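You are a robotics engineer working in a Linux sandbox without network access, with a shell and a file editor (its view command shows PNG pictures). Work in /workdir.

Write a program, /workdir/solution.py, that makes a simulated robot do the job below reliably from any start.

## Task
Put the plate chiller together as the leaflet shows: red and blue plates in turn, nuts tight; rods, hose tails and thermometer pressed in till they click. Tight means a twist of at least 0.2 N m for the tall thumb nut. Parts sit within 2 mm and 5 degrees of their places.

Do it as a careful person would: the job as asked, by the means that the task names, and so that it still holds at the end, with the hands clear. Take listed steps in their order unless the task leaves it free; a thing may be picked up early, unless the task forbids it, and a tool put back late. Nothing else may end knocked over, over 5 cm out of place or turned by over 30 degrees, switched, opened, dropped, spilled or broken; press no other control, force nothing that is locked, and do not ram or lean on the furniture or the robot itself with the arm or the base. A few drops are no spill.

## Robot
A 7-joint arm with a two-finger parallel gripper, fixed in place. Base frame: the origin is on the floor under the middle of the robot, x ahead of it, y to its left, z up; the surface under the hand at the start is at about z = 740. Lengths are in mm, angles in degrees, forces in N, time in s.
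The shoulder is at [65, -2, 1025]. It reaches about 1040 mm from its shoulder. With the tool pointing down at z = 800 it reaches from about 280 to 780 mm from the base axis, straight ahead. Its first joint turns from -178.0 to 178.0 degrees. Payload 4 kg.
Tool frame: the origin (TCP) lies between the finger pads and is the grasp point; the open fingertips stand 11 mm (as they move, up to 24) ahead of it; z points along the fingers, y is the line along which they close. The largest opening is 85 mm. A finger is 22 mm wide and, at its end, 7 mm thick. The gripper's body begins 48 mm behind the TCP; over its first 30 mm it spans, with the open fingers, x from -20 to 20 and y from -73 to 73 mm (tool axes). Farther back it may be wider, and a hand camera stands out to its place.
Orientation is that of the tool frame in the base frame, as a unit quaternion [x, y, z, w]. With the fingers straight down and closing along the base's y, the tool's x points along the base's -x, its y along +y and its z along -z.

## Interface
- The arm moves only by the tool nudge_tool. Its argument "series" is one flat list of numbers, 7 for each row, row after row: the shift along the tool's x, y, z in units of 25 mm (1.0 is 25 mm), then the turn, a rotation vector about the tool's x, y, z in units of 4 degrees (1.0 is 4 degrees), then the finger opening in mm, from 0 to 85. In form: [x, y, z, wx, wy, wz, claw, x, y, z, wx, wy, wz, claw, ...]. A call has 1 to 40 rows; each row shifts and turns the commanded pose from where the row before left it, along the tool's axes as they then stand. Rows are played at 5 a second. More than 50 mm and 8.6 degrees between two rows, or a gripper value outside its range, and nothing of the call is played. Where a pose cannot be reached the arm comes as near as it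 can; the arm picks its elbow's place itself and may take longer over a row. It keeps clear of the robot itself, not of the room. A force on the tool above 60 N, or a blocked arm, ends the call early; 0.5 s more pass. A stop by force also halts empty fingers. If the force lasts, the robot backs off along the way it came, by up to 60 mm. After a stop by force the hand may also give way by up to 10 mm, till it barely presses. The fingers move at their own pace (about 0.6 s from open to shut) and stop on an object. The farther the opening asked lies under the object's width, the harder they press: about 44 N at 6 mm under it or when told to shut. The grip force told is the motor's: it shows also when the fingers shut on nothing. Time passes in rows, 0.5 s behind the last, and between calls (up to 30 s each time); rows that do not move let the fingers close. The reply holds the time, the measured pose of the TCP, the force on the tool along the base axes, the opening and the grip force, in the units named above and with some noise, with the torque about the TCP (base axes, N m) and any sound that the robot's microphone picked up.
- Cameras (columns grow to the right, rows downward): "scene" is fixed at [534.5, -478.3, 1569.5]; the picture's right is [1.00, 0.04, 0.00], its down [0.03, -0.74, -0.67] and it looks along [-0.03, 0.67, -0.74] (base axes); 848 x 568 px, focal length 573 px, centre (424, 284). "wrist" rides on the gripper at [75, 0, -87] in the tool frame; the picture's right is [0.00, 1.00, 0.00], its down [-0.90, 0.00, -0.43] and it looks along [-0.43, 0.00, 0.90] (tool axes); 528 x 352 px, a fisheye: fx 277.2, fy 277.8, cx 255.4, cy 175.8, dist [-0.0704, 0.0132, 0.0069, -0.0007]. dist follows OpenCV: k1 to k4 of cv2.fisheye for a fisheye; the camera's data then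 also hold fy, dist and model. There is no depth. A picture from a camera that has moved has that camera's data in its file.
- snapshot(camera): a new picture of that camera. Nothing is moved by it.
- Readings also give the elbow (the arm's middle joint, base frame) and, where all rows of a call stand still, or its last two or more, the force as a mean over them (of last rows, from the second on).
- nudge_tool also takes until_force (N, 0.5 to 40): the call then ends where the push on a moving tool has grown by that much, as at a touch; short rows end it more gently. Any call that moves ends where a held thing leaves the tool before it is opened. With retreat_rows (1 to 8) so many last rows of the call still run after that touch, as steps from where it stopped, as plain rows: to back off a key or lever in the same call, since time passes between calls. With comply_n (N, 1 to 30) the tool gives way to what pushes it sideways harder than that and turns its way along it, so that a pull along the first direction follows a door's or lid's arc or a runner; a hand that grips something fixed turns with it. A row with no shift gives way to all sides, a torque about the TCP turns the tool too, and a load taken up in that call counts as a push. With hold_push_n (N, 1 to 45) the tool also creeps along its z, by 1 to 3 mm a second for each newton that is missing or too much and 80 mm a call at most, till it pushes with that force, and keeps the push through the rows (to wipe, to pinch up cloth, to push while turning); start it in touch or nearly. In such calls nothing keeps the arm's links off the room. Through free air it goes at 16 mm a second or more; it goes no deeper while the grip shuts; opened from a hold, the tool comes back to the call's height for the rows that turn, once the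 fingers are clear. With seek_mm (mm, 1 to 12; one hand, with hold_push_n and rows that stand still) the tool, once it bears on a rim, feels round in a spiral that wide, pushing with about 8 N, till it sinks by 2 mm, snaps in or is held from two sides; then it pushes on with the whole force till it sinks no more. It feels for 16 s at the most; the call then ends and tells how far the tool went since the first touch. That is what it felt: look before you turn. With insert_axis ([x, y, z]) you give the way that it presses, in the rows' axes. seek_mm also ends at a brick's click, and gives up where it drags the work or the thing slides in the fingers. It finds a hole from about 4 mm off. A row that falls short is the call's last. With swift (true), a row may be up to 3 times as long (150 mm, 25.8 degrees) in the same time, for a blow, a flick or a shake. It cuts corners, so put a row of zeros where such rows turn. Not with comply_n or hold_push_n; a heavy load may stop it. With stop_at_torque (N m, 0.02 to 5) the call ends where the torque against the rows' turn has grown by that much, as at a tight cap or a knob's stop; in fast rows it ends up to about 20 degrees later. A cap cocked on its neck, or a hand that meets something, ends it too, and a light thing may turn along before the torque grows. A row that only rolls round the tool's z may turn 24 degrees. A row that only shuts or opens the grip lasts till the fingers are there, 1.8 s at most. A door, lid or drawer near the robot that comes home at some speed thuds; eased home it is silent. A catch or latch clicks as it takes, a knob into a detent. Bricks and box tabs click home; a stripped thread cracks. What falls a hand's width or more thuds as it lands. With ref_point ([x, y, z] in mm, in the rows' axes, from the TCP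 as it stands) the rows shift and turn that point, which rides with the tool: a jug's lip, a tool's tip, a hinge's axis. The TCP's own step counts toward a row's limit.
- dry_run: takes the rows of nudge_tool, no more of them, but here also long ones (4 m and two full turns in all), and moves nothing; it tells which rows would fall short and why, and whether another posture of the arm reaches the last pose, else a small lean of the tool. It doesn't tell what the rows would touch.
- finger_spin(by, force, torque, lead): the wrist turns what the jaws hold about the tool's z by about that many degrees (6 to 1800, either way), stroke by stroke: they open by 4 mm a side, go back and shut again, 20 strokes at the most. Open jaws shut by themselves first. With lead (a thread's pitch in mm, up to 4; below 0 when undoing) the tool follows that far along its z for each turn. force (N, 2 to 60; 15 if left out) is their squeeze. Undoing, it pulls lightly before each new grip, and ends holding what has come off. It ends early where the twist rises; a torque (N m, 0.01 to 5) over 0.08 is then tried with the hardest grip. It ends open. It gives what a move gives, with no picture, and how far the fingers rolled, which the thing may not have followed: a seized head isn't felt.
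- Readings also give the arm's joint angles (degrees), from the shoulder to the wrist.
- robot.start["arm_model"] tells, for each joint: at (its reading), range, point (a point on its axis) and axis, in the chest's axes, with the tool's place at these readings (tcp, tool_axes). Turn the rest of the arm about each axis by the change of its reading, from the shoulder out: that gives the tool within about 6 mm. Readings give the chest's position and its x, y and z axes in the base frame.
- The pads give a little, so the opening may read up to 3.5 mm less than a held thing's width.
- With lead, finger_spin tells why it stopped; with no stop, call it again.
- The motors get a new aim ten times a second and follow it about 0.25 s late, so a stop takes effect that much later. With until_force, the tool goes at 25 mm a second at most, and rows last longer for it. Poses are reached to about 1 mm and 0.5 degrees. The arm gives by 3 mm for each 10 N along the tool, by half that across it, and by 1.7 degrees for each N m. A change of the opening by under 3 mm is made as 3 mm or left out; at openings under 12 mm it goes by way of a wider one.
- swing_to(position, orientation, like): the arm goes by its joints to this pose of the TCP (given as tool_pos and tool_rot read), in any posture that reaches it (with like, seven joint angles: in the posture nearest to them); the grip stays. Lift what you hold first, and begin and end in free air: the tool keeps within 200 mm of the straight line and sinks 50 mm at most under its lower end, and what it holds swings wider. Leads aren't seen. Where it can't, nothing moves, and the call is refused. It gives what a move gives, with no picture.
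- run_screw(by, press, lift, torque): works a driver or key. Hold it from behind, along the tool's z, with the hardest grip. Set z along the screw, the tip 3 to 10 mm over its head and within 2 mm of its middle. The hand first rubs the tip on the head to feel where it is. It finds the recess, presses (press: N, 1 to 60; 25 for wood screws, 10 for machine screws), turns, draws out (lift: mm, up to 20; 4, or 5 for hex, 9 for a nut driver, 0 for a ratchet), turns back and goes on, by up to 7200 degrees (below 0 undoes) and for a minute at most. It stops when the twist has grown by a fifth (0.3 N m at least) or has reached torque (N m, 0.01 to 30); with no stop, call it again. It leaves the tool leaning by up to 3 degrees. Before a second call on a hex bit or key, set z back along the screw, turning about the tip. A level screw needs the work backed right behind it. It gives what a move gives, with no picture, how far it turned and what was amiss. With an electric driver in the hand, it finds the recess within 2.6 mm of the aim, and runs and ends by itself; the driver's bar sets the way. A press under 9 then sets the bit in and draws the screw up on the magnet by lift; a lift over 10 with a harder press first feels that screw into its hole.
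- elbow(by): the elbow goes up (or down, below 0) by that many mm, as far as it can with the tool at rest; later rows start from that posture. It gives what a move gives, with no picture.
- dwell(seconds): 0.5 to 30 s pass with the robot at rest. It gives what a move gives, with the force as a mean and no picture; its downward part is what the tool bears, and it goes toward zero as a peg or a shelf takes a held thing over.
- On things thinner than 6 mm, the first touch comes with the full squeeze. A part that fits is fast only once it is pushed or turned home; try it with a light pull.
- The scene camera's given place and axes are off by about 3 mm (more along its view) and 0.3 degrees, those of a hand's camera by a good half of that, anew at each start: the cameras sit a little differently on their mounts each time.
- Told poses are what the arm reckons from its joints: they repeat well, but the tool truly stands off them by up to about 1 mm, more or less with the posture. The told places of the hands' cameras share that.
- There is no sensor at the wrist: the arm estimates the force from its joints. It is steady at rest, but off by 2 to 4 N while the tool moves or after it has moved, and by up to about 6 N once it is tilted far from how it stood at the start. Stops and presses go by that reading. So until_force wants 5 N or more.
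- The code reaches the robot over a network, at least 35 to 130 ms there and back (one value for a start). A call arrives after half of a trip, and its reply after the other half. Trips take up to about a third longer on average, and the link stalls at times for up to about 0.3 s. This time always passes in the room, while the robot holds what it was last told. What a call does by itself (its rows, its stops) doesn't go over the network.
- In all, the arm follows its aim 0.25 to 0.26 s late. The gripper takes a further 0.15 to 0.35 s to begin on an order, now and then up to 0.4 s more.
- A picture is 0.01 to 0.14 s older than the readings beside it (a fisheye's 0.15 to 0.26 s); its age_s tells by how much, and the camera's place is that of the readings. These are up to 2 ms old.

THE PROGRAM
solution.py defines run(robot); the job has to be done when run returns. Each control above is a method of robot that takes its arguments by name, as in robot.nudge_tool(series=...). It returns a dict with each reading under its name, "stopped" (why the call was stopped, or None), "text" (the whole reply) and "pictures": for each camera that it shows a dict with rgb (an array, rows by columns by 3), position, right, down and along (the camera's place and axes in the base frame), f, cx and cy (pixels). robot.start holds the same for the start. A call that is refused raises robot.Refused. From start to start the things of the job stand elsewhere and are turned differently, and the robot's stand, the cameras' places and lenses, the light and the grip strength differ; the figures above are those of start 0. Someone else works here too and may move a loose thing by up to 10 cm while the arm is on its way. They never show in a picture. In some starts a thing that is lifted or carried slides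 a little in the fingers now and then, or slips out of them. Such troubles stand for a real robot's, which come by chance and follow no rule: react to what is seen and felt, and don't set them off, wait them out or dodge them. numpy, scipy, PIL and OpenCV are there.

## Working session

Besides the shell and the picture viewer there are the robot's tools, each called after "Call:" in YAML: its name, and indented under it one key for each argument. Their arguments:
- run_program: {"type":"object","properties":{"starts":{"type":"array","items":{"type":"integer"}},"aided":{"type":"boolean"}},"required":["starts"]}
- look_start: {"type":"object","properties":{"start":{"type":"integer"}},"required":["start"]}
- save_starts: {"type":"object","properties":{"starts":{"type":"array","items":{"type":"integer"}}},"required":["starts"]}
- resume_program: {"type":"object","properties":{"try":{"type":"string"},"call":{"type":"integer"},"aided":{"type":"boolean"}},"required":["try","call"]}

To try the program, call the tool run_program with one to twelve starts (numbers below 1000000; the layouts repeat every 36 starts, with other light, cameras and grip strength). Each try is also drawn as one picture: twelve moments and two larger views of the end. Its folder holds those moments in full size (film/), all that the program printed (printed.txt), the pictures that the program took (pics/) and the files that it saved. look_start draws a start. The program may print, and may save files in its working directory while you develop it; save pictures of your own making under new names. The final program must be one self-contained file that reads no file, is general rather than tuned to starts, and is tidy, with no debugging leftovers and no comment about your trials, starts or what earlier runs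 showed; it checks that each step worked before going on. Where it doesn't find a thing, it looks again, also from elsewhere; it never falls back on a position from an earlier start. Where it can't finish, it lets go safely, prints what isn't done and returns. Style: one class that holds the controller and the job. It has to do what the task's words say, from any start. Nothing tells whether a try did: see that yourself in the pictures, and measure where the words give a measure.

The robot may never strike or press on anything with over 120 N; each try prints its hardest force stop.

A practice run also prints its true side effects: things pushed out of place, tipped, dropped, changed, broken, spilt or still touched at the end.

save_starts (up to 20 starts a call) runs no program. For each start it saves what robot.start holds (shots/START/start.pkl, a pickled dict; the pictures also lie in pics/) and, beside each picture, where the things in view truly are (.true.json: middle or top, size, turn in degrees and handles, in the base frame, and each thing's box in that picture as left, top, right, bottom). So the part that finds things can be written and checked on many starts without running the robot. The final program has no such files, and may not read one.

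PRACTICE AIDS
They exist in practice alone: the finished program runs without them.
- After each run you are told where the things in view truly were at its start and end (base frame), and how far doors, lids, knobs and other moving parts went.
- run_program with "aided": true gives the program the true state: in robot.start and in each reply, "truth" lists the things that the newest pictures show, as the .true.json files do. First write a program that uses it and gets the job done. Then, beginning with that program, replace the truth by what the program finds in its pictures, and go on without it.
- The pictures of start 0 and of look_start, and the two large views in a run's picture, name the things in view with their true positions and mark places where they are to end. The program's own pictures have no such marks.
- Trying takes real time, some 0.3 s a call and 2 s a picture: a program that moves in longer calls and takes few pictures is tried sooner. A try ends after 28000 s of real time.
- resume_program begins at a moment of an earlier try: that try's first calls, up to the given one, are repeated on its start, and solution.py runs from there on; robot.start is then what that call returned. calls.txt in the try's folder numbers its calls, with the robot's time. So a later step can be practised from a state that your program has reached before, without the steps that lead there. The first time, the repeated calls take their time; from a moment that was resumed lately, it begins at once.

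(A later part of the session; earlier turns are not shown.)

```bash
cd /workdir/runs; awk '/install \(.nut/{p=1} p' 017_start37/log.txt | grep -v "travel:" | cut -c1-200 | head -70; ls /workdir/v /workdir/notes* 2>/dev/null
```

```text
 458.6  install ('nut', None)
 458.6    take thumb nut [472.6 189.8 740. ] y0.0 t0.0 m0.66 lean 0 open 42 cost 0.1
 465.5     feel: short 0.6 at [472.5 189.4 803.4] e[-0.1 -0.4  0.6] ()
 466.6     confirm: #42 True thumb nut [470.7 190.1 740. ] y0.0 t0.0 m0.59
 469.4     feel: short -0.3 at [470.6 189.1 766.5] e[-0.1 -1.  -0.3] ()
 471.7    take: open 25.1 F45 at [ 0.5 -0.  27.2]
 475.5     sight_hold: #43 at [ 0.5 -0.  26.8] m0.39 tilt 0.0
 475.5      confirm: #43 True base [400.5 389.2 740. ] y135.3 t0.0 m0.60
 477.6    line_up: miss [ -0.1   0.3 -22.1]
 479.8    feel: short 1.8 at [462.2 387.1 831.9] e[ 1.2 -0.8  1.8] (6.0, 3.0)
 483.6      confirm: #44 True base [400.8 389.4 740. ] y135.5 t0.0 m0.58
 483.6    lies_right: True d[-0.1  0.5  0.5] thumb nut [461.5 388.9 805.8] y-44.5 t0.0 m0.59
 483.6  install: done cpu 32 wall 1004
 486.3    confirm: #45 True base [401.2 389.3 740. ] y135.7 t0.0 m0.56
 488.8   feel: short 0.0 at [461.5 387.9 841.6] e[-0.5 -0.7  0. ] ()
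 500.1   twist  (-106)-0.02 (290)0.09 | 0.00 [462.5 386.1 838.4] j [  69. -114.]
 514.1   twist  (-260)-0.10 (290)0.03 | 0.03 [461.8 386.9 838.4] j [  70. -145.]
 528.4   twist  (-290)0.16 (290)0.11 | 0.13 [462.5 387.2 838.3] j [  76. -143.]
 542.6   twist  (-288)-0.02 (290)0.34 | 0.08 [462.  386.9 838.1] j [  78. -144.]
 557.2   twist  (-289)-0.01 (290)0.17 | 0.03 [462.3 386.9 838.4] j [  74. -146.]
 571.7   twist  (-291)0.09 (290)0.02 | 0.13 [462.  387.  838.5] j [  78. -143.]
 592.2   twist  (-288)0.24 0.15 0.04 0.06 -0.08 0.18 0.04 0.17 -0.01 0.17 0.11 -0.08 0.16 | -0.18 [462.7 386.7 838.6] j [  91. -139.]
 607.9   twist  (-284)0.06 0.26 0.32 0.23 0.09 0.27 0.14 0.46 0.64 | 0.12 [462.1 388.  840.4] j [ 72. -53.]
 608.9  tighten: 2220 deg
 608.9  install ('nut', None)
 608.9    take thumb nut [513.1 401.3 740. ] y0.0 t0.0 m0.53 lean 0 open 42 cost 0.8
 614.4      swing: [ 44.4  40.7   1.   74.4  -0.8  64.9 -91.8]
 620.8     feel: short -0.5 at [513.4 401.1 802.3] e[ 0.3 -0.2 -0.5] ()
 621.9     confirm: #46 True thumb nut [512.6 401.9 740. ] y0.0 t0.0 m0.48
 624.7     feel: short -0.2 at [512.7 401.9 766.6] e[ 0.1  0.  -0.2] ()
 627.2    take: open 25.1 F45 at [-0.1 -0.  26.3]
 631.2     sight_hold: #47 at [-0.1 -0.  26.3] m0.41 tilt 0.1
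 631.2      confirm: #47 True base [400.4 390.5 740. ] y135.7 t0.0 m0.44
 633.2    line_up: miss [ -0.9   0.1 -21.7]
 635.4         > [340.4 391.2 835.8] F [-2.1, -0.9, 1.8] g 25.1 ['stopped in row 8: touch']
 635.4    feel: short 6.2 at [340.4 391.2 835.8] e[0.5 0.  6.2] (6.0, 3.0)
 638.6      confirm: #48 True base [400.3 390.9 740. ] y135.6 t0.0 m0.45
 638.6    lies_right: True d[ 0.5 -0.2  0.7] thumb nut [340.  391.5 806. ] y-44.4 t0.0 m0.50
 638.6  install: done cpu 34 wall 1585
 641.9    swing: [53.5 31.7 -1.1 91.8  0.5 56.9 11. ]
 644.7    confirm: #49 True base [400.1 390.4 740. ] y135.7 t0.0 m0.44
 647.2   feel: short -0.3 at [339.1 390.8 841.3] e[-0.2 -0.3 -0.3] ()
 658.9   twist  (-149)-0.04 (290)0.09 | 0.08 [340.5 387.8 840.7] j [  68. -102.]
 671.6   twist  (-247)0.08 (290)0.12 | 0.04 [339.7 389.2 840.1] j [  80. -139.]
 684.9   twist  (-284)-0.02 (290)0.09 | 0.03 [339.7 389.3 840.9] j [  80. -145.]
 698.4   twist  (-290)0.09 (290)0.02 | 0.01 [339.6 389.6 840.7] j [  84. -143.]
 711.5   twist  (-288)-0.04 (290)0.03 | 0.08 [339.1 391.2 840.3] j [  81. -146.]
 724.5   twist  (-291)0.09 (290)0.09 | 0.11 [339.1 391.2 840.2] j [  80. -145.]
 744.1   twist  (-290)-0.05 0.09 0.01 0.16 0.02 0.11 -0.08 0.11 0.11 0.07 0.12 0.00 0.00 | 0.01 [340.1 389.2 840.4] j [  95. -138.]
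 764.2   twist  (-283)0.00 -0.03 -0.02 0.04 -0.13 0.15 -0.05 0.16 -0.10 0.13 0.06 0.15 0.21 | 0.16 [340.5 389.5 840.8] j [  96. -143.]
 784.2   twist  (-288)-0.01 0.22 -0.03 -0.02 0.15 0.09 0.20 0.07 0.05 0.05 0.13 0.03 -0.01 | -0.01 [340.  389.1 840.3] j [  94. -144.]
 803.9   twist  (-288)0.02 0.06 0.01 0.03 -0.01 -0.05 0.11 0.07 0.14 0.07 0.02 0.09 0.08 | 0.07 [340.1 389.4 840.3] j [  97. -142.]
 823.6   twist  (-287)0.03 -0.01 0.16 0.10 0.05 0.00 0.03 0.02 0.02 0.06 0.05 0.00 0.06 | 0.01 [340.2 389.1 839.9] j [  96. -143.]
 843.3   twist  (-288)-0.03 -0.03 0.06 0.16 0.18 0.04 -0.03 0.10 0.04 0.01 0.10 0.01 0.02 | 0.09 [340.  389.1 840.6] j [  97. -143.]
 843.3   !! tighten a thumb nut does not get tight [340.  389.1 840.6] [  97.    74.1   96.6   98.4  -73.    93.4 -142.9]
 845.4    swing: [  96.7   68.7  100.1   94.1  -67.7   97.7 -144.6]
 848.0        > [339.  390.3 895.8] F [-2.7, 0.1, 0.7] g 34.3 ['out of reach, approached as far as the arm can: row 9 (row 9: joint 6, 7 at its end (1 is at the shoulder)']
 848.7        > [339.5 388.7 895.6] F [-4.3, 1.3, 0.0] g 34.3 ['out of reach, approached as far as the arm can: row 1 (row 1: joint 6, 7 at its end (1 is at the shoulder)']
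 855.4    swing: [  55.    29.9    1.    90.5   -0.5   59.8 -119.3]
 857.5    confirm: #50 False base [400.1 390.4 740. ] y135.7 t0.0 m0.33
 868.8      swing: [35.1 34.1 -1.1 73.   0.4 73.  13. ]
 872.4    !! sight_chiller the base is not to be seen [312.2 472.4 971.7] [ 59.7  34.1  -3.5  73.1   1.9  72.9 -14. ]
 877.1    confirm: #53 True base [400.  390.3 740. ] y135.6 t0.0 m0.42
 879.8   feel: short -0.3 at [339.  391.2 841.3] e[-0.1  0.2 -0.3] ()
 901.5   twist  (-160)0.04 -0.07 0.05 -0.04 0.01 0.07 0.04 0.13 0.06 0.11 0.07 0.06 0.06 -0.03 0.09 0.06 | 0.07 [339.  388.5 840.9] j [ 105. -155.]
 921.8   twist  (-300)0.11 0.15 0.02 0.07 0.10 0.14 -0.02 0.03 0.06 0.00 0.13 -0.07 0.09 | 0.09 [339.7 389.  839.9] j [  95. -145.]
 941.2   twist  (-290)0.04 -0.06 -0.02 0.06 0.10 0.00 0.21 0.03 0.01 0.07 -0.05 0.08 0.08 | 0.00 [340.2 389.3 840.6] j [  94. -144.]
 961.2   twist  (-289)0.09 0.16 0.02 0.02 -0.02 0.06 0.06 0.02 0.02 -0.03 0.01 0.07 0.17 | 0.09 [339.8 389.3 840.2] j [  93. -144.]
 980.9   twist  (-289)0.27 0.08 -0.04 0.14 -0.12 0.02 0.00 0.09 0.11 0.01 0.05 0.07 0.14 | 0.15 [339.5 388.9 840. ] j [  95. -142.]
1000.4   twist  (-287)0.14 -0.01 0.01 0.10 0.02 0.05 -0.09 0.16 0.24 0.04 0.01 0.05 0.06 | 0.04 [340.1 389.1 840.2] j [  95. -143.]
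/workdir/v:
a.png
b.png
lay.png
m0.png
m1.png
m2.png
m3.png
m4.png
m5.png
r0.png
r1.png
```

View /workdir/runs/017_start37/film.png

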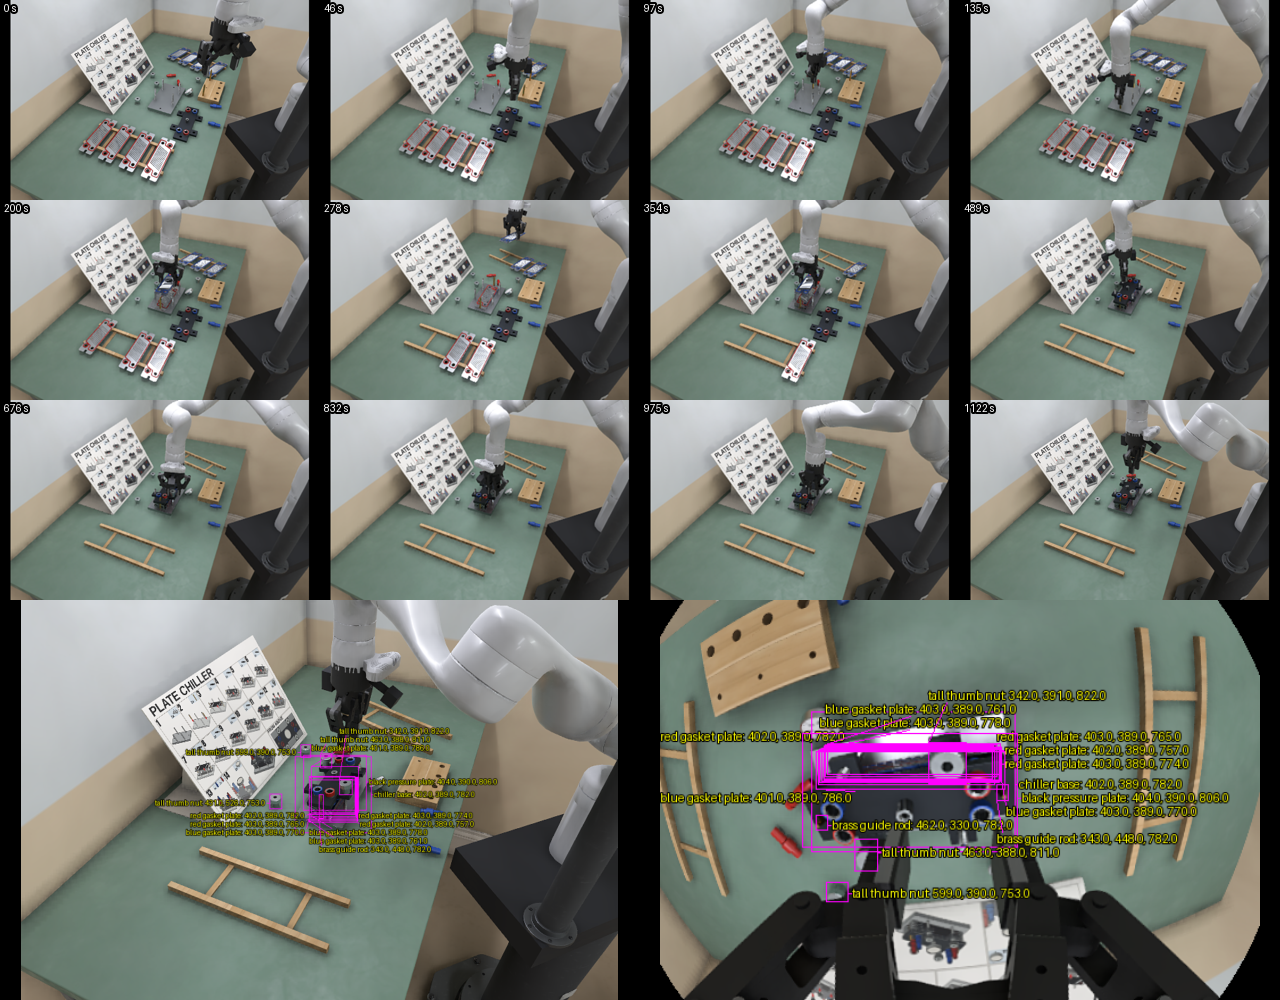

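```bash
cd /workdir; wc -l dev/src/*; cat dev/src/10_head.py; cat dev/src/20_init.py
```

```text
  360 dev/src/10_head.py
  233 dev/src/20_init.py
  317 dev/src/30_see.py
  235 dev/src/40_look.py
  317 dev/src/50_grip.py
  288 dev/src/60_job.py
 1750 total
"""Puts the plate chiller together: rods, gasket plates, pressure plate, nuts, hose tails, thermometer."""
from copy import copy
from functools import lru_cache
from itertools import islice, product
from types import SimpleNamespace

import cv2
import numpy as np
from scipy.ndimage import gaussian_filter, map_coordinates
from scipy.spatial.distance import cdist
from scipy.spatial.transform import Rotation

TABLE = 740.0
UP = np.array([0.0, 0.0, 1.0])
UPPER_ARM, FOREARM, WRIST_TO_TCP = 420.8, 314.4, 309.5
SHORTEST_SPAN, LONGEST_SPAN = 250.0, 726.0
CARRY_HEIGHT = 838.0
CAMERA_AT = np.array([75.0, 0.0, -88.0])

# The kit, in each part's own frame: mm, z up from its lower end. "cover" is the pressure plate.
ROD_HOLES = [(-84, 0), (84, 0)]
STUDS = [(-44, -42), (44, 42), (-44, 42), (44, -42)]
SOCKETS = {'red': [(-64, -14.5), (64, 14.5)], 'blue': [(-64, 14.5), (64, -14.5)]}
WIDE_HOLES = [(x, -29.5) for x in (-66, -22, 22, 66)]
BLOCK_HOLES = {'rod': [(-66, 28.5, 14), (66, 28.5, 14)], 'thermometer': [(x, y, 8) for x, y in [(0, 28.5)] + WIDE_HOLES]}
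RACK_PITCH, RACK_TOP = 86.0, TABLE + 14
KIT = [('cover', None, 1), ('base', None, 1), ('block', None, 1), ('plate', 'red', 4), ('plate', 'blue', 4), ('rod', None, 2),
       ('tail', 'red', 2), ('tail', 'blue', 2), ('thermometer', None, 1), ('nut', None, 4)]
PLATE_PITCH = 4.2
TIGHT = 0.3
GASKET = [(-44, 26.2), (72, 26.2), (75.5, 23), (75.5, 7), (72, 3.8), (59, 2.5), (56.5, -1), (49, -23), (44, -26.2)]

# Boxes: x, y, half length, half width, bottom, top.
BOXES = {
    'base': [(0, 0, 100, 56, 0, 15)],
    'block': [(0, 0, 82, 48, 0, 26.3)],
    'plate': [(0, 0, 91, 28, 0, 2.3), (0, 0, 76.5, 27.5, 2.3, 4.2)],
    'cover': [(0, 0, 97, 28, 0, 10), (-44, 0, 13, 55, 0, 10), (44, 0, 13, 55, 0, 10)],
    'rack': [(x, 0, 6, 165, 0, 14) for x in (-50, 50)] + [(0, y, 44, 6, 0, 10) for y in (-86, 86)],
    'leaflet': [(0, 1.5, 213, 1.5, 0, 302)],
}
# Round pieces: x, y, bottom, top, radius.
ROUNDS = {
    'base': [(x, y, 15, 83, 4) for x, y in STUDS],
    'cover': [(x, y, 10, 25, 10.5) for x, y in SOCKETS['red'] + SOCKETS['blue']] + [(0, 0, 10, 28, 7)],
    'rod': [(0, 0, 0, 11.5, 3), (0, 0, 11.5, 66, 4), (0, 0, 66, 71, 3.1), (0, 0, 71, 75, 2)],
    'nut': [(0, 0, 0, 17, 7), (0, 0, 17, 27, 12.7)],
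    'tail': [(0, 0, 0, 12, 6.2), (0, 0, 12, 28, 9), (0, 0, 28, 51, 6.5)],
    'thermometer': [(0, 0, 0, 19.3, 2.25), (0, 0, 19.3, 29.5, 21.6)],
}
# Holes and painted circles: x, y, z, radius, the shade that is stronger inside.
CIRCLES = {
    'base': [(x, y, 15, 3.2, 'dark') for x, y in ROD_HOLES],
    'block': [(x, y, 26.3, 6.5, 'dark') for x, y in WIDE_HOLES],
    'cover': ([(x, y, 24, 6.6, 'dark') for x, y in SOCKETS['red'] + SOCKETS['blue']] + [(0, 0, 28, 7, 'any')]
              + [(x, y, 10, 4.9, 'any') for x, y in STUDS + ROD_HOLES]),
    'nut': [(0, 0, 27, 4.2, 'dark'), (0, 0, 0, 4.2, 'dark')],
    'thermometer': [(0, 0, 29.5, 20, 'light')],
}
# How a part can lie: the tilt of its z, and the place along z that shows best from above.
RESTS = {
    'base': [(0, 15)], 'block': [(0, 25)], 'cover': [(0, 8)], 'plate': [(0, 3)], 'rod': [(90, 37)],
    'nut': [(0, 27), (72, 18), (90, 18), (180, 17)], 'tail': [(90, 25), (0, 25), (180, 25)],
    'thermometer': [(42.6, 28), (180, 20)],
}
# Least score of the shape seen from above, and least share of its lines, for a part to count as seen.
LEAST_SCORE = {'base': 0.4, 'block': 0.4, 'cover': 0.45, 'plate': 0.2, 'rod': 0.2, 'nut': 0.3, 'tail': 0.5, 'thermometer': 0.3}
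LEAST_MATCH = {'base': 0.35, 'block': 0.35, 'cover': 0.35, 'plate': 0.33, 'rod': 0.31, 'nut': 0.33, 'tail': 0.33,
               'thermometer': 0.33}
# Gripped along its z: the width there, the deepest and the shallowest place for the fingertips, the most slant.
END_GRIPS = {'rod': (8, 39, 51, 0), 'plate': (56, -11.5, 2.5, 0), 'cover': (14, 11.5, 17.5, 16), 'nut': (25.5, 3, 21, 16),
             'tail': (13, 29, 37, 0), 'thermometer': (44, 10, 22, 16)}
# Gripped from aside: the width and the place along z, the best first.
SIDE_GRIPS = {'rod': [(8, 34), (8, 50), (8, 16)], 'nut': [(25.5, 22), (14, 5)], 'tail': [(18, 21), (13, 42), (12.4, 0)],
              'thermometer': [(44, 23.5)]}
# Tilts at which a part may be set down to be gripped anew, the most helpful first.
SET_DOWN_TILTS = {'rod': (90,), 'nut': (0, 85), 'tail': (0, 90), 'thermometer': (42.6, 70)}
# How far a held part may be from where it is thought: along and about x, y and z.
HOLD_DOUBT = {'rod': (1, 1, 2, 2, 2, 0), 'plate': (1, 1, 3, 1.5, 1.5, 0.5), 'cover': (1, 1, 3, 1, 1, 1.5),
              'nut': (0.3, 0.3, 2, 0, 0, 0), 'tail': (0.3, 0.3, 2, 0, 0, 0), 'thermometer': (2, 2, 3, 1, 1, 0)}
NAMES = {'rod': 'guide rod', 'plate': 'gasket plate', 'cover': 'pressure plate', 'nut': 'thumb nut', 'tail': 'hose tail'}
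SHADES = {'base': 'grey', 'block': 'wood', 'cover': 'grey', 'rod': 'wood', 'nut': 'grey', 'thermometer': 'grey'}
# The shade that gives a lost part away, where it is not the part's colour; the things that show the same shade, and those
# on which a finer test tells the two apart.
TINTS = {'rod': 'wood', 'cover': 'red', 'nut': 'grey', 'thermometer': 'grey'}
ALIKE = {'red': ('leaflet', 'cover'), 'blue': ('leaflet', 'cover'), 'wood': ('leaflet', 'rod'),
         'grey': ('leaflet', 'cover', 'base', 'plate', 'rod', 'nut', 'thermometer')}
SIMILAR = {'red': ('cover',), 'blue': ('cover',), 'grey': ('cover',), 'wood': ('block', 'rack')}
BLIND, PLAIN, SIMILAR_GROUND = 0, 1, 2


def turn(vector):
    """Rotation matrix of a rotation vector in degrees."""
    return cv2.Rodrigues(np.radians(np.asarray(vector, float)))[0]


def turn_vector(matrix):
    """Rotation vector, in degrees, of a rotation matrix."""
    return np.degrees(Rotation.from_matrix(matrix).as_rotvec())


def lean_of(axes):
    """Rotation vector by which a tool with these axes leans away from pointing straight down."""
    return unit(np.cross(-UP, axes[:, 2])) * angle_between(-UP, axes[:, 2])


def yawed(angle):
    return turn([0, 0, angle])


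def heading(vector):
    return np.degrees(np.arctan2(vector[1], vector[0]))


def wrap(angle, period=360.0):
    return (angle + period / 2) % period - period / 2


def unit(vector):
    return vector / (np.linalg.norm(vector, axis=-1, keepdims=True) + 1e-9)


def angle_between(a, b):
    return np.degrees(np.arccos(np.clip(unit(a) @ unit(b), -1, 1)))


def level_distance(a, b):
    return np.hypot(a[0] - b[0], a[1] - b[1])


def facing(yaw, tilt=0.0):
    """Tool axes: fingers down, camera side towards yaw, fingers leaning that way by tilt."""
    return yawed(yaw) @ np.diag([1.0, -1.0, -1.0]) @ turn([0, tilt, 0])


def fingertip(opening):
    """How far the fingertips stand ahead of the TCP."""
    return np.sqrt(57.15 ** 2 - (opening / 2 - 5.5) ** 2) - 32.85


def thing(kind, pos, axes, colour=None):
    return SimpleNamespace(kind=kind, pos=np.array(pos, float), axes=axes, colour=colour, fixed=False, seen=True,
                           match=0.0, score=0.0, misses=0, searches=0, screwed=0.0)


def point_of(part, *local):
    return part.pos + part.axes @ np.array(local, float)


def slant_in(tool, part):
    """The angle, about the line along which the fingers close, from the fingers to the part's z."""
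    x, _, z = part.axes[:, 2] @ tool
    return np.degrees(np.arctan2(x, z))


def name_of(kind, colour=None):
    return ' '.join(filter(None, [colour, NAMES.get(kind, kind)]))


def box_points(low, high, spacing):
    """Points on the faces of a box."""
    grid = np.array(list(product(*(np.linspace(a, b, 2 + int(abs(b - a) / spacing)) for a, b in zip(low, high)))))
    return grid[((grid == grid.min(0)) | (grid == grid.max(0))).any(1)]


def plane(window, height, cell):
    x, y = np.meshgrid(np.arange(window[0], window[2], cell), np.arange(window[1], window[3], cell))
    return np.stack([x, y, np.full_like(x, height)], -1)


def around(place, half):
    return np.r_[place[:2] - half, place[:2] + half]


def circle_points(x, y, z, radius, count):
    angle = np.linspace(0, 2 * np.pi, count, endpoint=False)
    return np.stack([x + radius * np.cos(angle), y + radius * np.sin(angle), np.full(count, float(z))], 1)


@lru_cache(None)
def pieces(kind):
    """Surface points of each convex piece of a part."""
    boxes = [box_points((x - a, y - b, low), (x + a, y + b, high), 12) for x, y, a, b, low, high in BOXES.get(kind, [])]
    return boxes + [np.concatenate([circle_points(x, y, z, r, 16) for z in np.linspace(low, high, 4)])
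                    for x, y, low, high, r in ROUNDS.get(kind, [])]


def surface(part):
    return np.concatenate(pieces(part.kind)) @ part.axes.T + part.pos


def middle(kind):
    points = np.concatenate(pieces(kind))
    return (points.min(0) + points.max(0)) / 2


def centre(part):
    return point_of(part, *middle(part.kind))


def resting(kind, place, axes, support, colour=None, anchor=None):
    """A part with its middle (or the anchor on its z) over the place and its lowest point on the support's height."""
    part = thing(kind, np.r_[place[:2], 0] - axes @ (middle(kind) if anchor is None else anchor * UP), axes, colour)
    part.pos[2] += support - surface(part)[:, 2].min()
    return part


def at_rest(part):
    """The pose that a part takes when it is let go just over the table."""
    tilt = min((rest[0] for rest in RESTS[part.kind]), key=lambda rest: abs(rest - angle_between(part.axes[:, 2], UP)))
    return resting(part.kind, centre(part), yawed(heading(part.axes[:, 2])) @ turn([0, tilt, 0]), TABLE, part.colour)


def gap(points, part):
    """Distance of each point from the part, below zero inside it."""
    x, y, z = np.moveaxis((points - part.pos) @ part.axes, -1, 0)
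    result = np.full(x.shape, np.inf)
    for cx, cy, a, b, low, high in BOXES.get(part.kind, []):
        result = np.minimum(result, np.maximum.reduce([abs(x - cx) - a, abs(y - cy) - b, low - z, z - high]))
    for cx, cy, low, high, r in ROUNDS.get(part.kind, []):
        result = np.minimum(result, np.maximum.reduce([np.hypot(x - cx, y - cy) - r, low - z, z - high]))
    return result


@lru_cache(None)
def hand_pieces(opening):
    """Surface points of fingers, links, body, camera and wrist in the tool frame."""
    side, tip = opening / 2, fingertip(opening)
    links = [(11, 3.6, (side + 3.6, tip - 3.6), (side + 3.6, tip - 34)),
             (13.5, 6.5, (side + 9, tip - 40), (side + 25.5, tip - 51)),
             (19.5, 6, (side + 7.5, tip - 44.5), (13.2, -77.5)),
             (12, 6, (side + 25.5, tip - 51), (60, -65 - 0.28 * opening))]
    result = []
    for (width, radius, start, end), sign in product(links, (-1, 1)):
        span = np.subtract(end, start)
        bar = box_points((-width, -radius, -radius), (width, np.linalg.norm(span) + radius, radius), 7)
        result.append((bar @ turn([heading(span), 0, 0]).T + [0, *start]) * [1, sign, 1])
    body = [((-30, -38, -80), (30, 38, -63)), ((-38, -40, -150), (38, 40, -80)), ((-56, -20, -122), (-38, 20, -80)),
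            ((-45, -45, -320), (70, 45, -150))]
    camera = box_points((-30, -17, -32), (15, 17, 0), 15) @ turn([0, -25.5, 0]).T + CAMERA_AT
    return result + [box_points(low, high, 18) for low, high in body] + [camera]


def hand_points(pos, axes, opening):
    return np.concatenate(hand_pieces(round(opening))) @ axes.T + pos


def camera_pose(view, mount):
    """The camera's place and axes: as told, put right by how it really sits on its mount."""
    return view.eye + view.lens @ mount[:3], view.lens @ turn(mount[3:])


def project(view, mount, points):
    """Pixel (column, row) of each point in a picture of the wrist's fisheye."""
    eye, axes = camera_pose(view, mount)
    x, y, z = np.moveaxis((points - eye) @ axes, -1, 0)
    radius = np.hypot(x, y) + 1e-9
    angle = np.arctan2(radius, z)
    bent = angle * np.polyval([*view.dist[::-1], 1], np.minimum(angle, 1.2) ** 2) / radius
    return np.stack([view.cx + view.fx * bent * x, view.cy + view.fy * bent * y], -1)


def sample(image, pixels, outside=0.0):
    return map_coordinates(image, [pixels[..., 1], pixels[..., 0]], order=1, cval=outside)


def shades(rgb, table):
    """How much each pixel looks like each material, judged against the table's colour."""
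    tone = np.log(cv2.GaussianBlur(rgb.astype(np.float32), (0, 0), 0.7) + 8)
    u, v = tone[..., 0] - tone[..., 1] - table[0], tone[..., 2] - tone[..., 1] - table[1]
    solid = np.clip((np.hypot(u, v) - 0.03) / 0.11, 0, 1)
    maps = {'red': (u + 1.2 * np.minimum(v - 0.1, 0) - 0.22) / 0.4, 'blue': (v - u - 0.1) / 0.4,
            'wood': np.minimum(-0.02 - v, u - 0.1) / 0.1, 'brass': np.minimum(-0.2 - v, 0.3 - abs(u - 0.35)) / 0.15,
            'table': 1 - solid, 'grey': np.minimum(solid, 2 - np.hypot(u - 0.14, v - 0.13) / 0.09)}
    maps = {name: np.clip(value, 0, 1).astype(np.float32) for name, value in maps.items()}
    light = np.exp(tone.mean(-1) - table[2])
    maps.update(light=light, dark=-light, redness=np.float32(u + np.minimum(v, 0)), blueness=np.float32(v - u),
                u=np.float32(u), v=np.float32(v))
    return maps


def outline(part, eye):
    """The part's lines that face the eye, in its own frame: points, directions, shade and whether it is a cord."""
    eye = (eye - part.pos) @ part.axes
    lines = []

    def straight(a, b, shade='any', cord=False):
        a, b = np.array(a, float), np.array(b, float)
        count = int(np.clip(np.linalg.norm(b - a) / 3, 2, 24))
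        lines.append((a + np.outer((np.arange(count) + 0.5) / count, b - a), np.tile(unit(b - a), (count, 1)), shade, cord))

    def ring(x, y, z, radius, shade='any', cord=False):
        points = circle_points(x, y, z, radius, int(np.clip(2.5 * radius, 16, 40)))
        lines.append((points, np.cross(UP, points - [x, y, z]) / radius * np.sign(eye[2] - z), shade, cord))

    if part.kind == 'plate':
        side = 1 if part.colour == 'red' else -1
        loop = [(turned * x, turned * side * y, 3.5) for turned in (1, -1) for x, y in GASKET]
        for a, b in zip(loop, np.roll(loop, -1, 0)):
            straight(a, b, part.colour + 'ness', True)
        for x in (-1, 1):
            ring(64 * x, -14.5 * x * side, 3.5, 9, part.colour + 'ness', True)
    elif part.kind == 'leaflet':
        corners = [(-213, 0, 200), (-213, 0, 0), (213, 0, 0), (213, 0, 200)]
        for a, b in zip(corners, corners[1:]):
            straight(a, b)
    else:
        for x, y, a, b, low, high in BOXES.get(part.kind, []):
            corners = np.array([(x - a, y - b), (x + a, y - b), (x + a, y + b), (x - a, y + b)], float)
            for start, end in zip(corners, np.roll(corners, -1, 0)):
                near = (eye[:2] - start) @ [end[1] - start[1], start[0] - end[0]] > 0
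                z = low if near and part.kind != 'base' else high
                straight((*start, z), (*end, z))
< truncated lines 322-325 >
...rccos(min(1, radius / level_distance(eye, (x, y)))))
        for side in (-spread, spread):
            flank = [x, y, 0] + yawed(heading(eye - [x, y, 0]) + side) @ [radius, 0, 0]
            straight(flank + low * UP, flank + high * UP)
        for z in {'base': [], 'rod': {0, 75} & {low, high}, 'thermometer': {low} - {0}}.get(part.kind, [low, high]):
            ring(x, y, z, radius)
    for circle in CIRCLES.get(part.kind, []):
        ring(*circle)
    return lines


@lru_cache(None)
def probes(kind, colour):
    """Points from a part's middle: where its tint shows, just beside that, and on its surface."""
    part, body = thing(kind, 0, np.eye(3), colour), np.concatenate(pieces(kind))
    cloud = np.random.default_rng(0).uniform(body.min(0) - 10, body.max(0) + 10, (6000, 3))
    if kind == 'plate':
        inside = np.concatenate([line[0] for line in outline(part, UP)])[::2]
    elif kind == 'cover':
        inside = np.concatenate([circle_points(x, y, z, 9, 16) for x, y in SOCKETS['red'] for z in (18, 24)])
    else:
        inside = cloud[gap(cloud, part) < 0]
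    away = cdist(cloud, inside).min(1) if kind in BOXES else gap(cloud, part) + 3
    beside = cloud[(away > 6) & (away < 11)]
    return [points - middle(kind) for points in (inside[:90], beside[:90], body[::1 + len(body) // 90])]


def stencil(part, cell):
    """Weights, seen from above, that score a shade inside the part's footprint against the rim around it."""
    half = int((np.abs(surface(part)[:, :2]).max() + 14) / cell)

    def drawn(points):
        return np.int32(np.round(16 * ((points @ part.axes.T + part.pos)[:, :2] / cell + half)))

    inside = np.zeros((2 * half + 1,) * 2, np.uint8)
    if part.kind == 'plate':
        for points, *_ in outline(part, part.pos + UP):
            cv2.polylines(inside, [drawn(points)], False, 1, max(1, round(4 / cell)), shift=4)
    else:
        for points in pieces(part.kind)[part.kind == 'thermometer':]:
            cv2.fillConvexPoly(inside, cv2.convexHull(drawn(points)), 1, shift=4)
    away = cv2.distanceTransform(1 - inside, cv2.DIST_L2, 3) * cell
    rim = (away > 2.5) & (away < 10)
    return np.float32(inside / inside.sum() - rim / rim.sum())


class ChillerAssembly:
    """The controller and the job. A step that goes amiss raises RuntimeError and is then tried again."""

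    def __init__(self, robot):
        self.robot = robot
        points = robot.start['arm_model']['point']
        self.shoulder = np.array(robot.start['chest position']) + [*points[0][:2], points[1][2]]
        self.mount = np.zeros(6)
        self.table_colour = self.table_outline = self.table_sector = None
        self.parts = []
        self.base = self.block = self.cover = self.seat = None
        self.held = self.held_at = self.held_axes = None
        self.clicked = False
        self.read(robot.start)
        self.aim, self.aim_axes, self.claw = self.pos, self.axes, 85.0

    # ---- Moving

    def read(self, reply):
        self.reply = reply
        self.pos = np.array(reply['tool_pos'], float)
        self.axes = Rotation.from_quat(reply['tool_rot']).as_matrix()
        self.joints = np.array(reply['joint angles'], float)
        self.opening = reply['opening']
        self.stopped = reply.get('stopped')
        self.clicked |= any(line.startswith('heard') and ('snap' in line or 'click' in line)
                            for line in reply.get('text', '').splitlines())
        if self.held is not None:
            self.held.pos, self.held.axes = self.pos + self.axes @ self.held_at, self.axes @ self.held_axes

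    def hold(self, part):
        """Notes how the part sits in the hand."""
        self.held, self.held_at, self.held_axes = part, (part.pos - self.pos) @ self.axes, self.axes.T @ part.axes

    def send(self, rows, **options):
        """Plays the rows; tells whether they ran to their end."""
        before = self.opening
        for first in range(0, len(rows), 40):
            self.read(self.robot.nudge_tool(series=[float(v) for row in rows[first:first + 40] for v in row], **options))
            if self.held is not None and ('left the tool' in (self.stopped or '') or self.opening < before - 4):
                lost, self.held = self.held, None
                lost.seen = False
                self.aim, self.aim_axes = self.pos, self.axes
                raise RuntimeError(f'the {name_of(lost.kind, lost.colour)} slipped out of the fingers')
            if self.stopped:
                return False
        return True

    def glide(self, poses, step=40.0, **options):
        """Goes through the poses in straight lines; tells whether it got to the last one unstopped."""
        rows, pos, axes = [], self.aim, self.aim_axes
        for next_pos, next_axes in poses:
            shift, twist = next_pos - pos, turn_vector(axes.T @ next_axes)
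            count = int(max(1, np.ceil(np.linalg.norm(shift) / step), np.ceil(np.linalg.norm(twist) / 8)))
            rows += [[*(shift @ axes @ turn(twist * i / count)) / count / 25, *twist / count / 4, self.claw]
                     for i in range(count)]
            pos, axes = next_pos, next_axes
        if self.send(rows, **options):
            self.aim, self.aim_axes = pos, axes
            if np.linalg.norm(self.pos - pos) < 4 and np.linalg.norm(turn_vector(self.axes.T @ axes)) < 1.5:
                return True
        elif len(poses) == 1 and 'line' in self.reply['text']:
            way = unit(pos - self.aim)
            self.aim = self.aim + way * ((self.pos - self.aim) @ way)
            return False
        self.aim, self.aim_axes = self.pos, self.axes
        return False

    def move(self, pos, axes=None, step=30.0):
        """Goes straight to a pose in free air."""
        pose = np.array(pos, float), self.aim_axes if axes is None else axes
        if not self.glide([pose], step) and (self.stopped or not self.glide([pose], step)):
            raise RuntimeError('the hand did not get where it was sent')

    def feel(self, pos, force=7.0, step=5.0):
        """Goes straight towards a place, but no farther than a touch; tells how far it stayed from it."""
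        way = unit(pos - self.aim)
        self.glide([(pos, self.aim_axes)], step, until_force=force)
        return (pos - self.pos) @ way

    def press(self, force, rows=8, **options):
        self.send([[0] * 6 + [self.claw]] * rows, hold_push_n=force, **options)
        self.aim, self.aim_axes = self.pos, self.axes

    def roll(self, angle, **options):
        """Turns the tool about its z, clockwise seen from behind; tells whether it got all the way."""
        count = int(np.ceil(abs(angle) / 24))
        ran = self.send([[0, 0, 0, 0, 0, angle / count / 4, self.claw]] * count, **options)
        self.aim_axes = self.aim_axes @ turn([0, 0, angle])
        if options or np.linalg.norm(turn_vector(self.axes.T @ self.aim_axes)) > 4:
            self.aim, self.aim_axes = self.pos, self.axes
        return ran

    def jaws(self, opening):
        self.held, self.claw = None, float(np.clip(opening, 0, 85))
        self.send([[0] * 6 + [self.claw]] * 2)

    def posture(self, pos, axes):
        """Joint angles that reach the pose with the elbow up and some room to spare, or None."""
        wrist = pos - WRIST_TO_TCP * axes[:, 2] - self.shoulder
        span = np.linalg.norm(wrist)
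        if not SHORTEST_SPAN <= span <= LONGEST_SPAN:
            return None
        bend = np.degrees(np.arccos((span ** 2 - UPPER_ARM ** 2 - FOREARM ** 2) / (2 * UPPER_ARM * FOREARM)))
        lean = angle_between(wrist, UP) - np.degrees(np.arccos((span ** 2 + UPPER_ARM ** 2 - FOREARM ** 2)
                                                               / (2 * UPPER_ARM * span)))
        hand = (yawed(heading(wrist)) @ turn([0, lean + bend, 0])).T @ axes
        joints = np.array([heading(wrist), lean, 0, bend, -heading(hand[:, 2]), angle_between(hand[:, 2], UP),
                           heading(hand[2])])
        if abs(joints[4]) > 90 and joints[5] < 35:
            joints[4:] = wrap(joints[4] + 180), -joints[5], wrap(joints[6] + 180)
        return joints if abs(joints[4]) < 140 and joints[5] < 112 and abs(joints[6]) < 155 else None

    def within_reach(self, pos, axes):
        """The nearest place on the same level that the arm's length allows."""
        wrist = pos - WRIST_TO_TCP * axes[:, 2] - self.shoulder
        out = np.hypot(*wrist[:2])
        nearest, farthest = (np.sqrt(max(span ** 2 - wrist[2] ** 2, 0)) for span in (SHORTEST_SPAN + 1, LONGEST_SPAN - 1))
        return pos + unit(wrist * [1, 1, 0]) * (np.clip(out, nearest, farthest) - out)

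    def eased(self, pos, axes):
        """The pose, drawn into reach and set more upright as far as the wrist needs."""
        for share in np.linspace(0, 1, 11):
            tool = turn(-share * lean_of(axes)) @ axes
            if self.posture(self.within_reach(pos, tool), tool) is not None:
                return self.within_reach(pos, tool), tool
        return self.within_reach(pos, axes), axes

    def rise(self, height=CARRY_HEIGHT + 25):
        self.move(*self.eased(np.r_[self.aim[:2], max(self.aim[2], height)], self.aim_axes), step=20)

    def room(self, pos, axes, opening, load=None, ignore=()):
        """The least gap from the hand, and a load given in the tool frame, to the things; below 0 at the table."""
        points = hand_points(pos, axes, opening)
        if points[:, 2].min() < TABLE + 1.2:
            return -1.0
        if load is not None:
            points = np.r_[points, load @ axes.T + pos]
        least = 100.0
        low = points[points[:, 2] < TABLE + 140]
        for part in self.parts:
            if part is self.held or any(part is other for other in ignore):
                continue
            if part.kind == 'leaflet':
                least = min(least, gap(points, part).min() - 8)
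            elif len(low) and level_distance(part.pos, pos) < (450 if part.kind in BOXES else 280):
                least = min(least, gap(low, part).min())
        return least

    def load(self):
        return None if self.held is None else (surface(self.held) - self.pos) @ self.axes

    def route(self, start, end, height, pull):
        """Poses on an arc round the arm's column at that height, drawn in by pull in the middle."""
        def described(pos, axes):
            wrist = pos - WRIST_TO_TCP * axes[:, 2] - self.shoulder
            own = yawed(-heading(wrist)) @ axes
            return np.array([heading(wrist), np.hypot(*wrist[:2]), pos[2], *lean_of(own),
                             heading(turn(-lean_of(own)) @ own[:, 0])])

        first, last = (described(*self.eased(np.r_[pos[:2], max(pos[2], height)], axes)) for pos, axes in (start, end))
        change = last - first
        count = int(max(2, np.linalg.norm(end[0] - start[0]) / 30, pull / 10, abs(change[0]) / 4, abs(change[6]) / 10,
                        np.linalg.norm(change[3:6]) / 7))
        poses = []
        for share in np.linspace(0, 1, count + 1):
            azimuth, out, z, *lean, twist = first + share * change
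            axes = yawed(azimuth) @ turn(lean) @ facing(twist)
            pos = self.shoulder + yawed(azimuth) @ [out - pull * np.sin(np.pi * share), 0, 0] + WRIST_TO_TCP * axes[:, 2]
            poses.append(self.eased(np.r_[pos[:2], z], axes))
        return poses

    def travel(self, pos, axes, claw=None, floor=CARRY_HEIGHT):
        """Up, round the column and down to a pose, with hand and load over the floor's height and clear of things."""
        if self.joints[1] < -30 or abs(self.joints[2]) > 25 or abs(self.joints[4]) > 110:
            raised = self.eased(np.r_[self.aim[:2], max(self.aim[2], TABLE + 160)], self.aim_axes)
            self.glide([raised], 20)
            self.swing(*raised)
        start, load = (self.aim, self.aim_axes), self.load()
        wide = self.opening if claw is None else max(self.opening, claw)
        body = np.concatenate(hand_pieces(round(wide)) + ([] if load is None else [load]))
        lowest = floor - min((body @ tool.T)[:, 2].min() for tool in (self.aim_axes, axes))
        for rise, pull in sorted(product(range(0, 300, 20), (0, 60, 120)), key=sum):
            poses = self.route(start, (pos, axes), lowest + rise, pull)
            ends = min(self.room(*poses[0], wide, load), self.room(*poses[-1], wide, load))
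            if all(self.room(*pose, wide, load) >= min(14, max(ends - 2, 4)) for pose in poses):
                break
        else:
            raise RuntimeError('there is no free way for the hand')
        if np.linalg.norm(poses[0][0] - self.aim) > 1 and claw is not None and claw != self.claw:
            self.move(*poses.pop(0))
        self.claw = self.claw if claw is None else float(np.clip(claw, 0, 85))
        poses += [(pos, axes)] * (1 + (np.linalg.norm(poses[-1][0] - pos) > 1))
        if not self.glide(poses):
            if self.stopped:
                raise RuntimeError('the hand met something on its way')
            above = self.eased(np.r_[pos[:2], max(pos[2], lowest + rise + 60)], axes)
            self.glide([self.eased(np.r_[self.aim[:2], max(self.aim[2], above[0][2])], self.aim_axes)])
            self.swing(*above)
            self.move(pos, axes)

    def tool_at(self, joints):
        upper = yawed(joints[0]) @ turn([0, joints[1], 0])
        fore = upper @ yawed(-joints[2]) @ turn([0, joints[3], 0])
        axes = fore @ yawed(-joints[4]) @ turn([0, joints[5], 0]) @ yawed(180 - joints[6])
        return self.shoulder + UPPER_ARM * upper[:, 2] + FOREARM * fore[:, 2] + WRIST_TO_TCP * axes[:, 2], axes

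    def swing_once(self, pos, axes, joints):
        """Goes to a pose by the joints, into the posture nearest to these; tells whether the robot took the order."""
        try:
            self.read(self.robot.swing_to(position=pos.tolist(), like=joints.tolist(),
                                          orientation=Rotation.from_matrix(axes).as_quat().tolist()))
        except self.robot.Refused:
            return False
        self.aim, self.aim_axes = (self.pos, self.axes) if self.stopped else (pos, axes)
        return True

    def swing(self, pos, axes):
        """Goes to a pose with the elbow up: in one swing, or else in short ones with the upper arm raised on the way."""
        joints = self.posture(pos, axes)
        if joints is None or self.swing_once(pos, axes, joints):
            return
        shares = np.linspace(0, 1, 5 + int(abs(joints - self.joints).max() / 40))[1:-1]
        for lift in range(10, 90, 10):
            steps = [self.joints + share * (joints - self.joints) - lift * np.eye(7)[1] for share in shares]
            if all(self.room(*self.tool_at(step), 85, self.load()) > 50 and self.tool_at(step)[0][2] > TABLE + 200
                   for step in steps):
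                for step in steps:
                    self.swing_once(*self.tool_at(step), step)
                self.swing_once(pos, axes, joints)
                return
```

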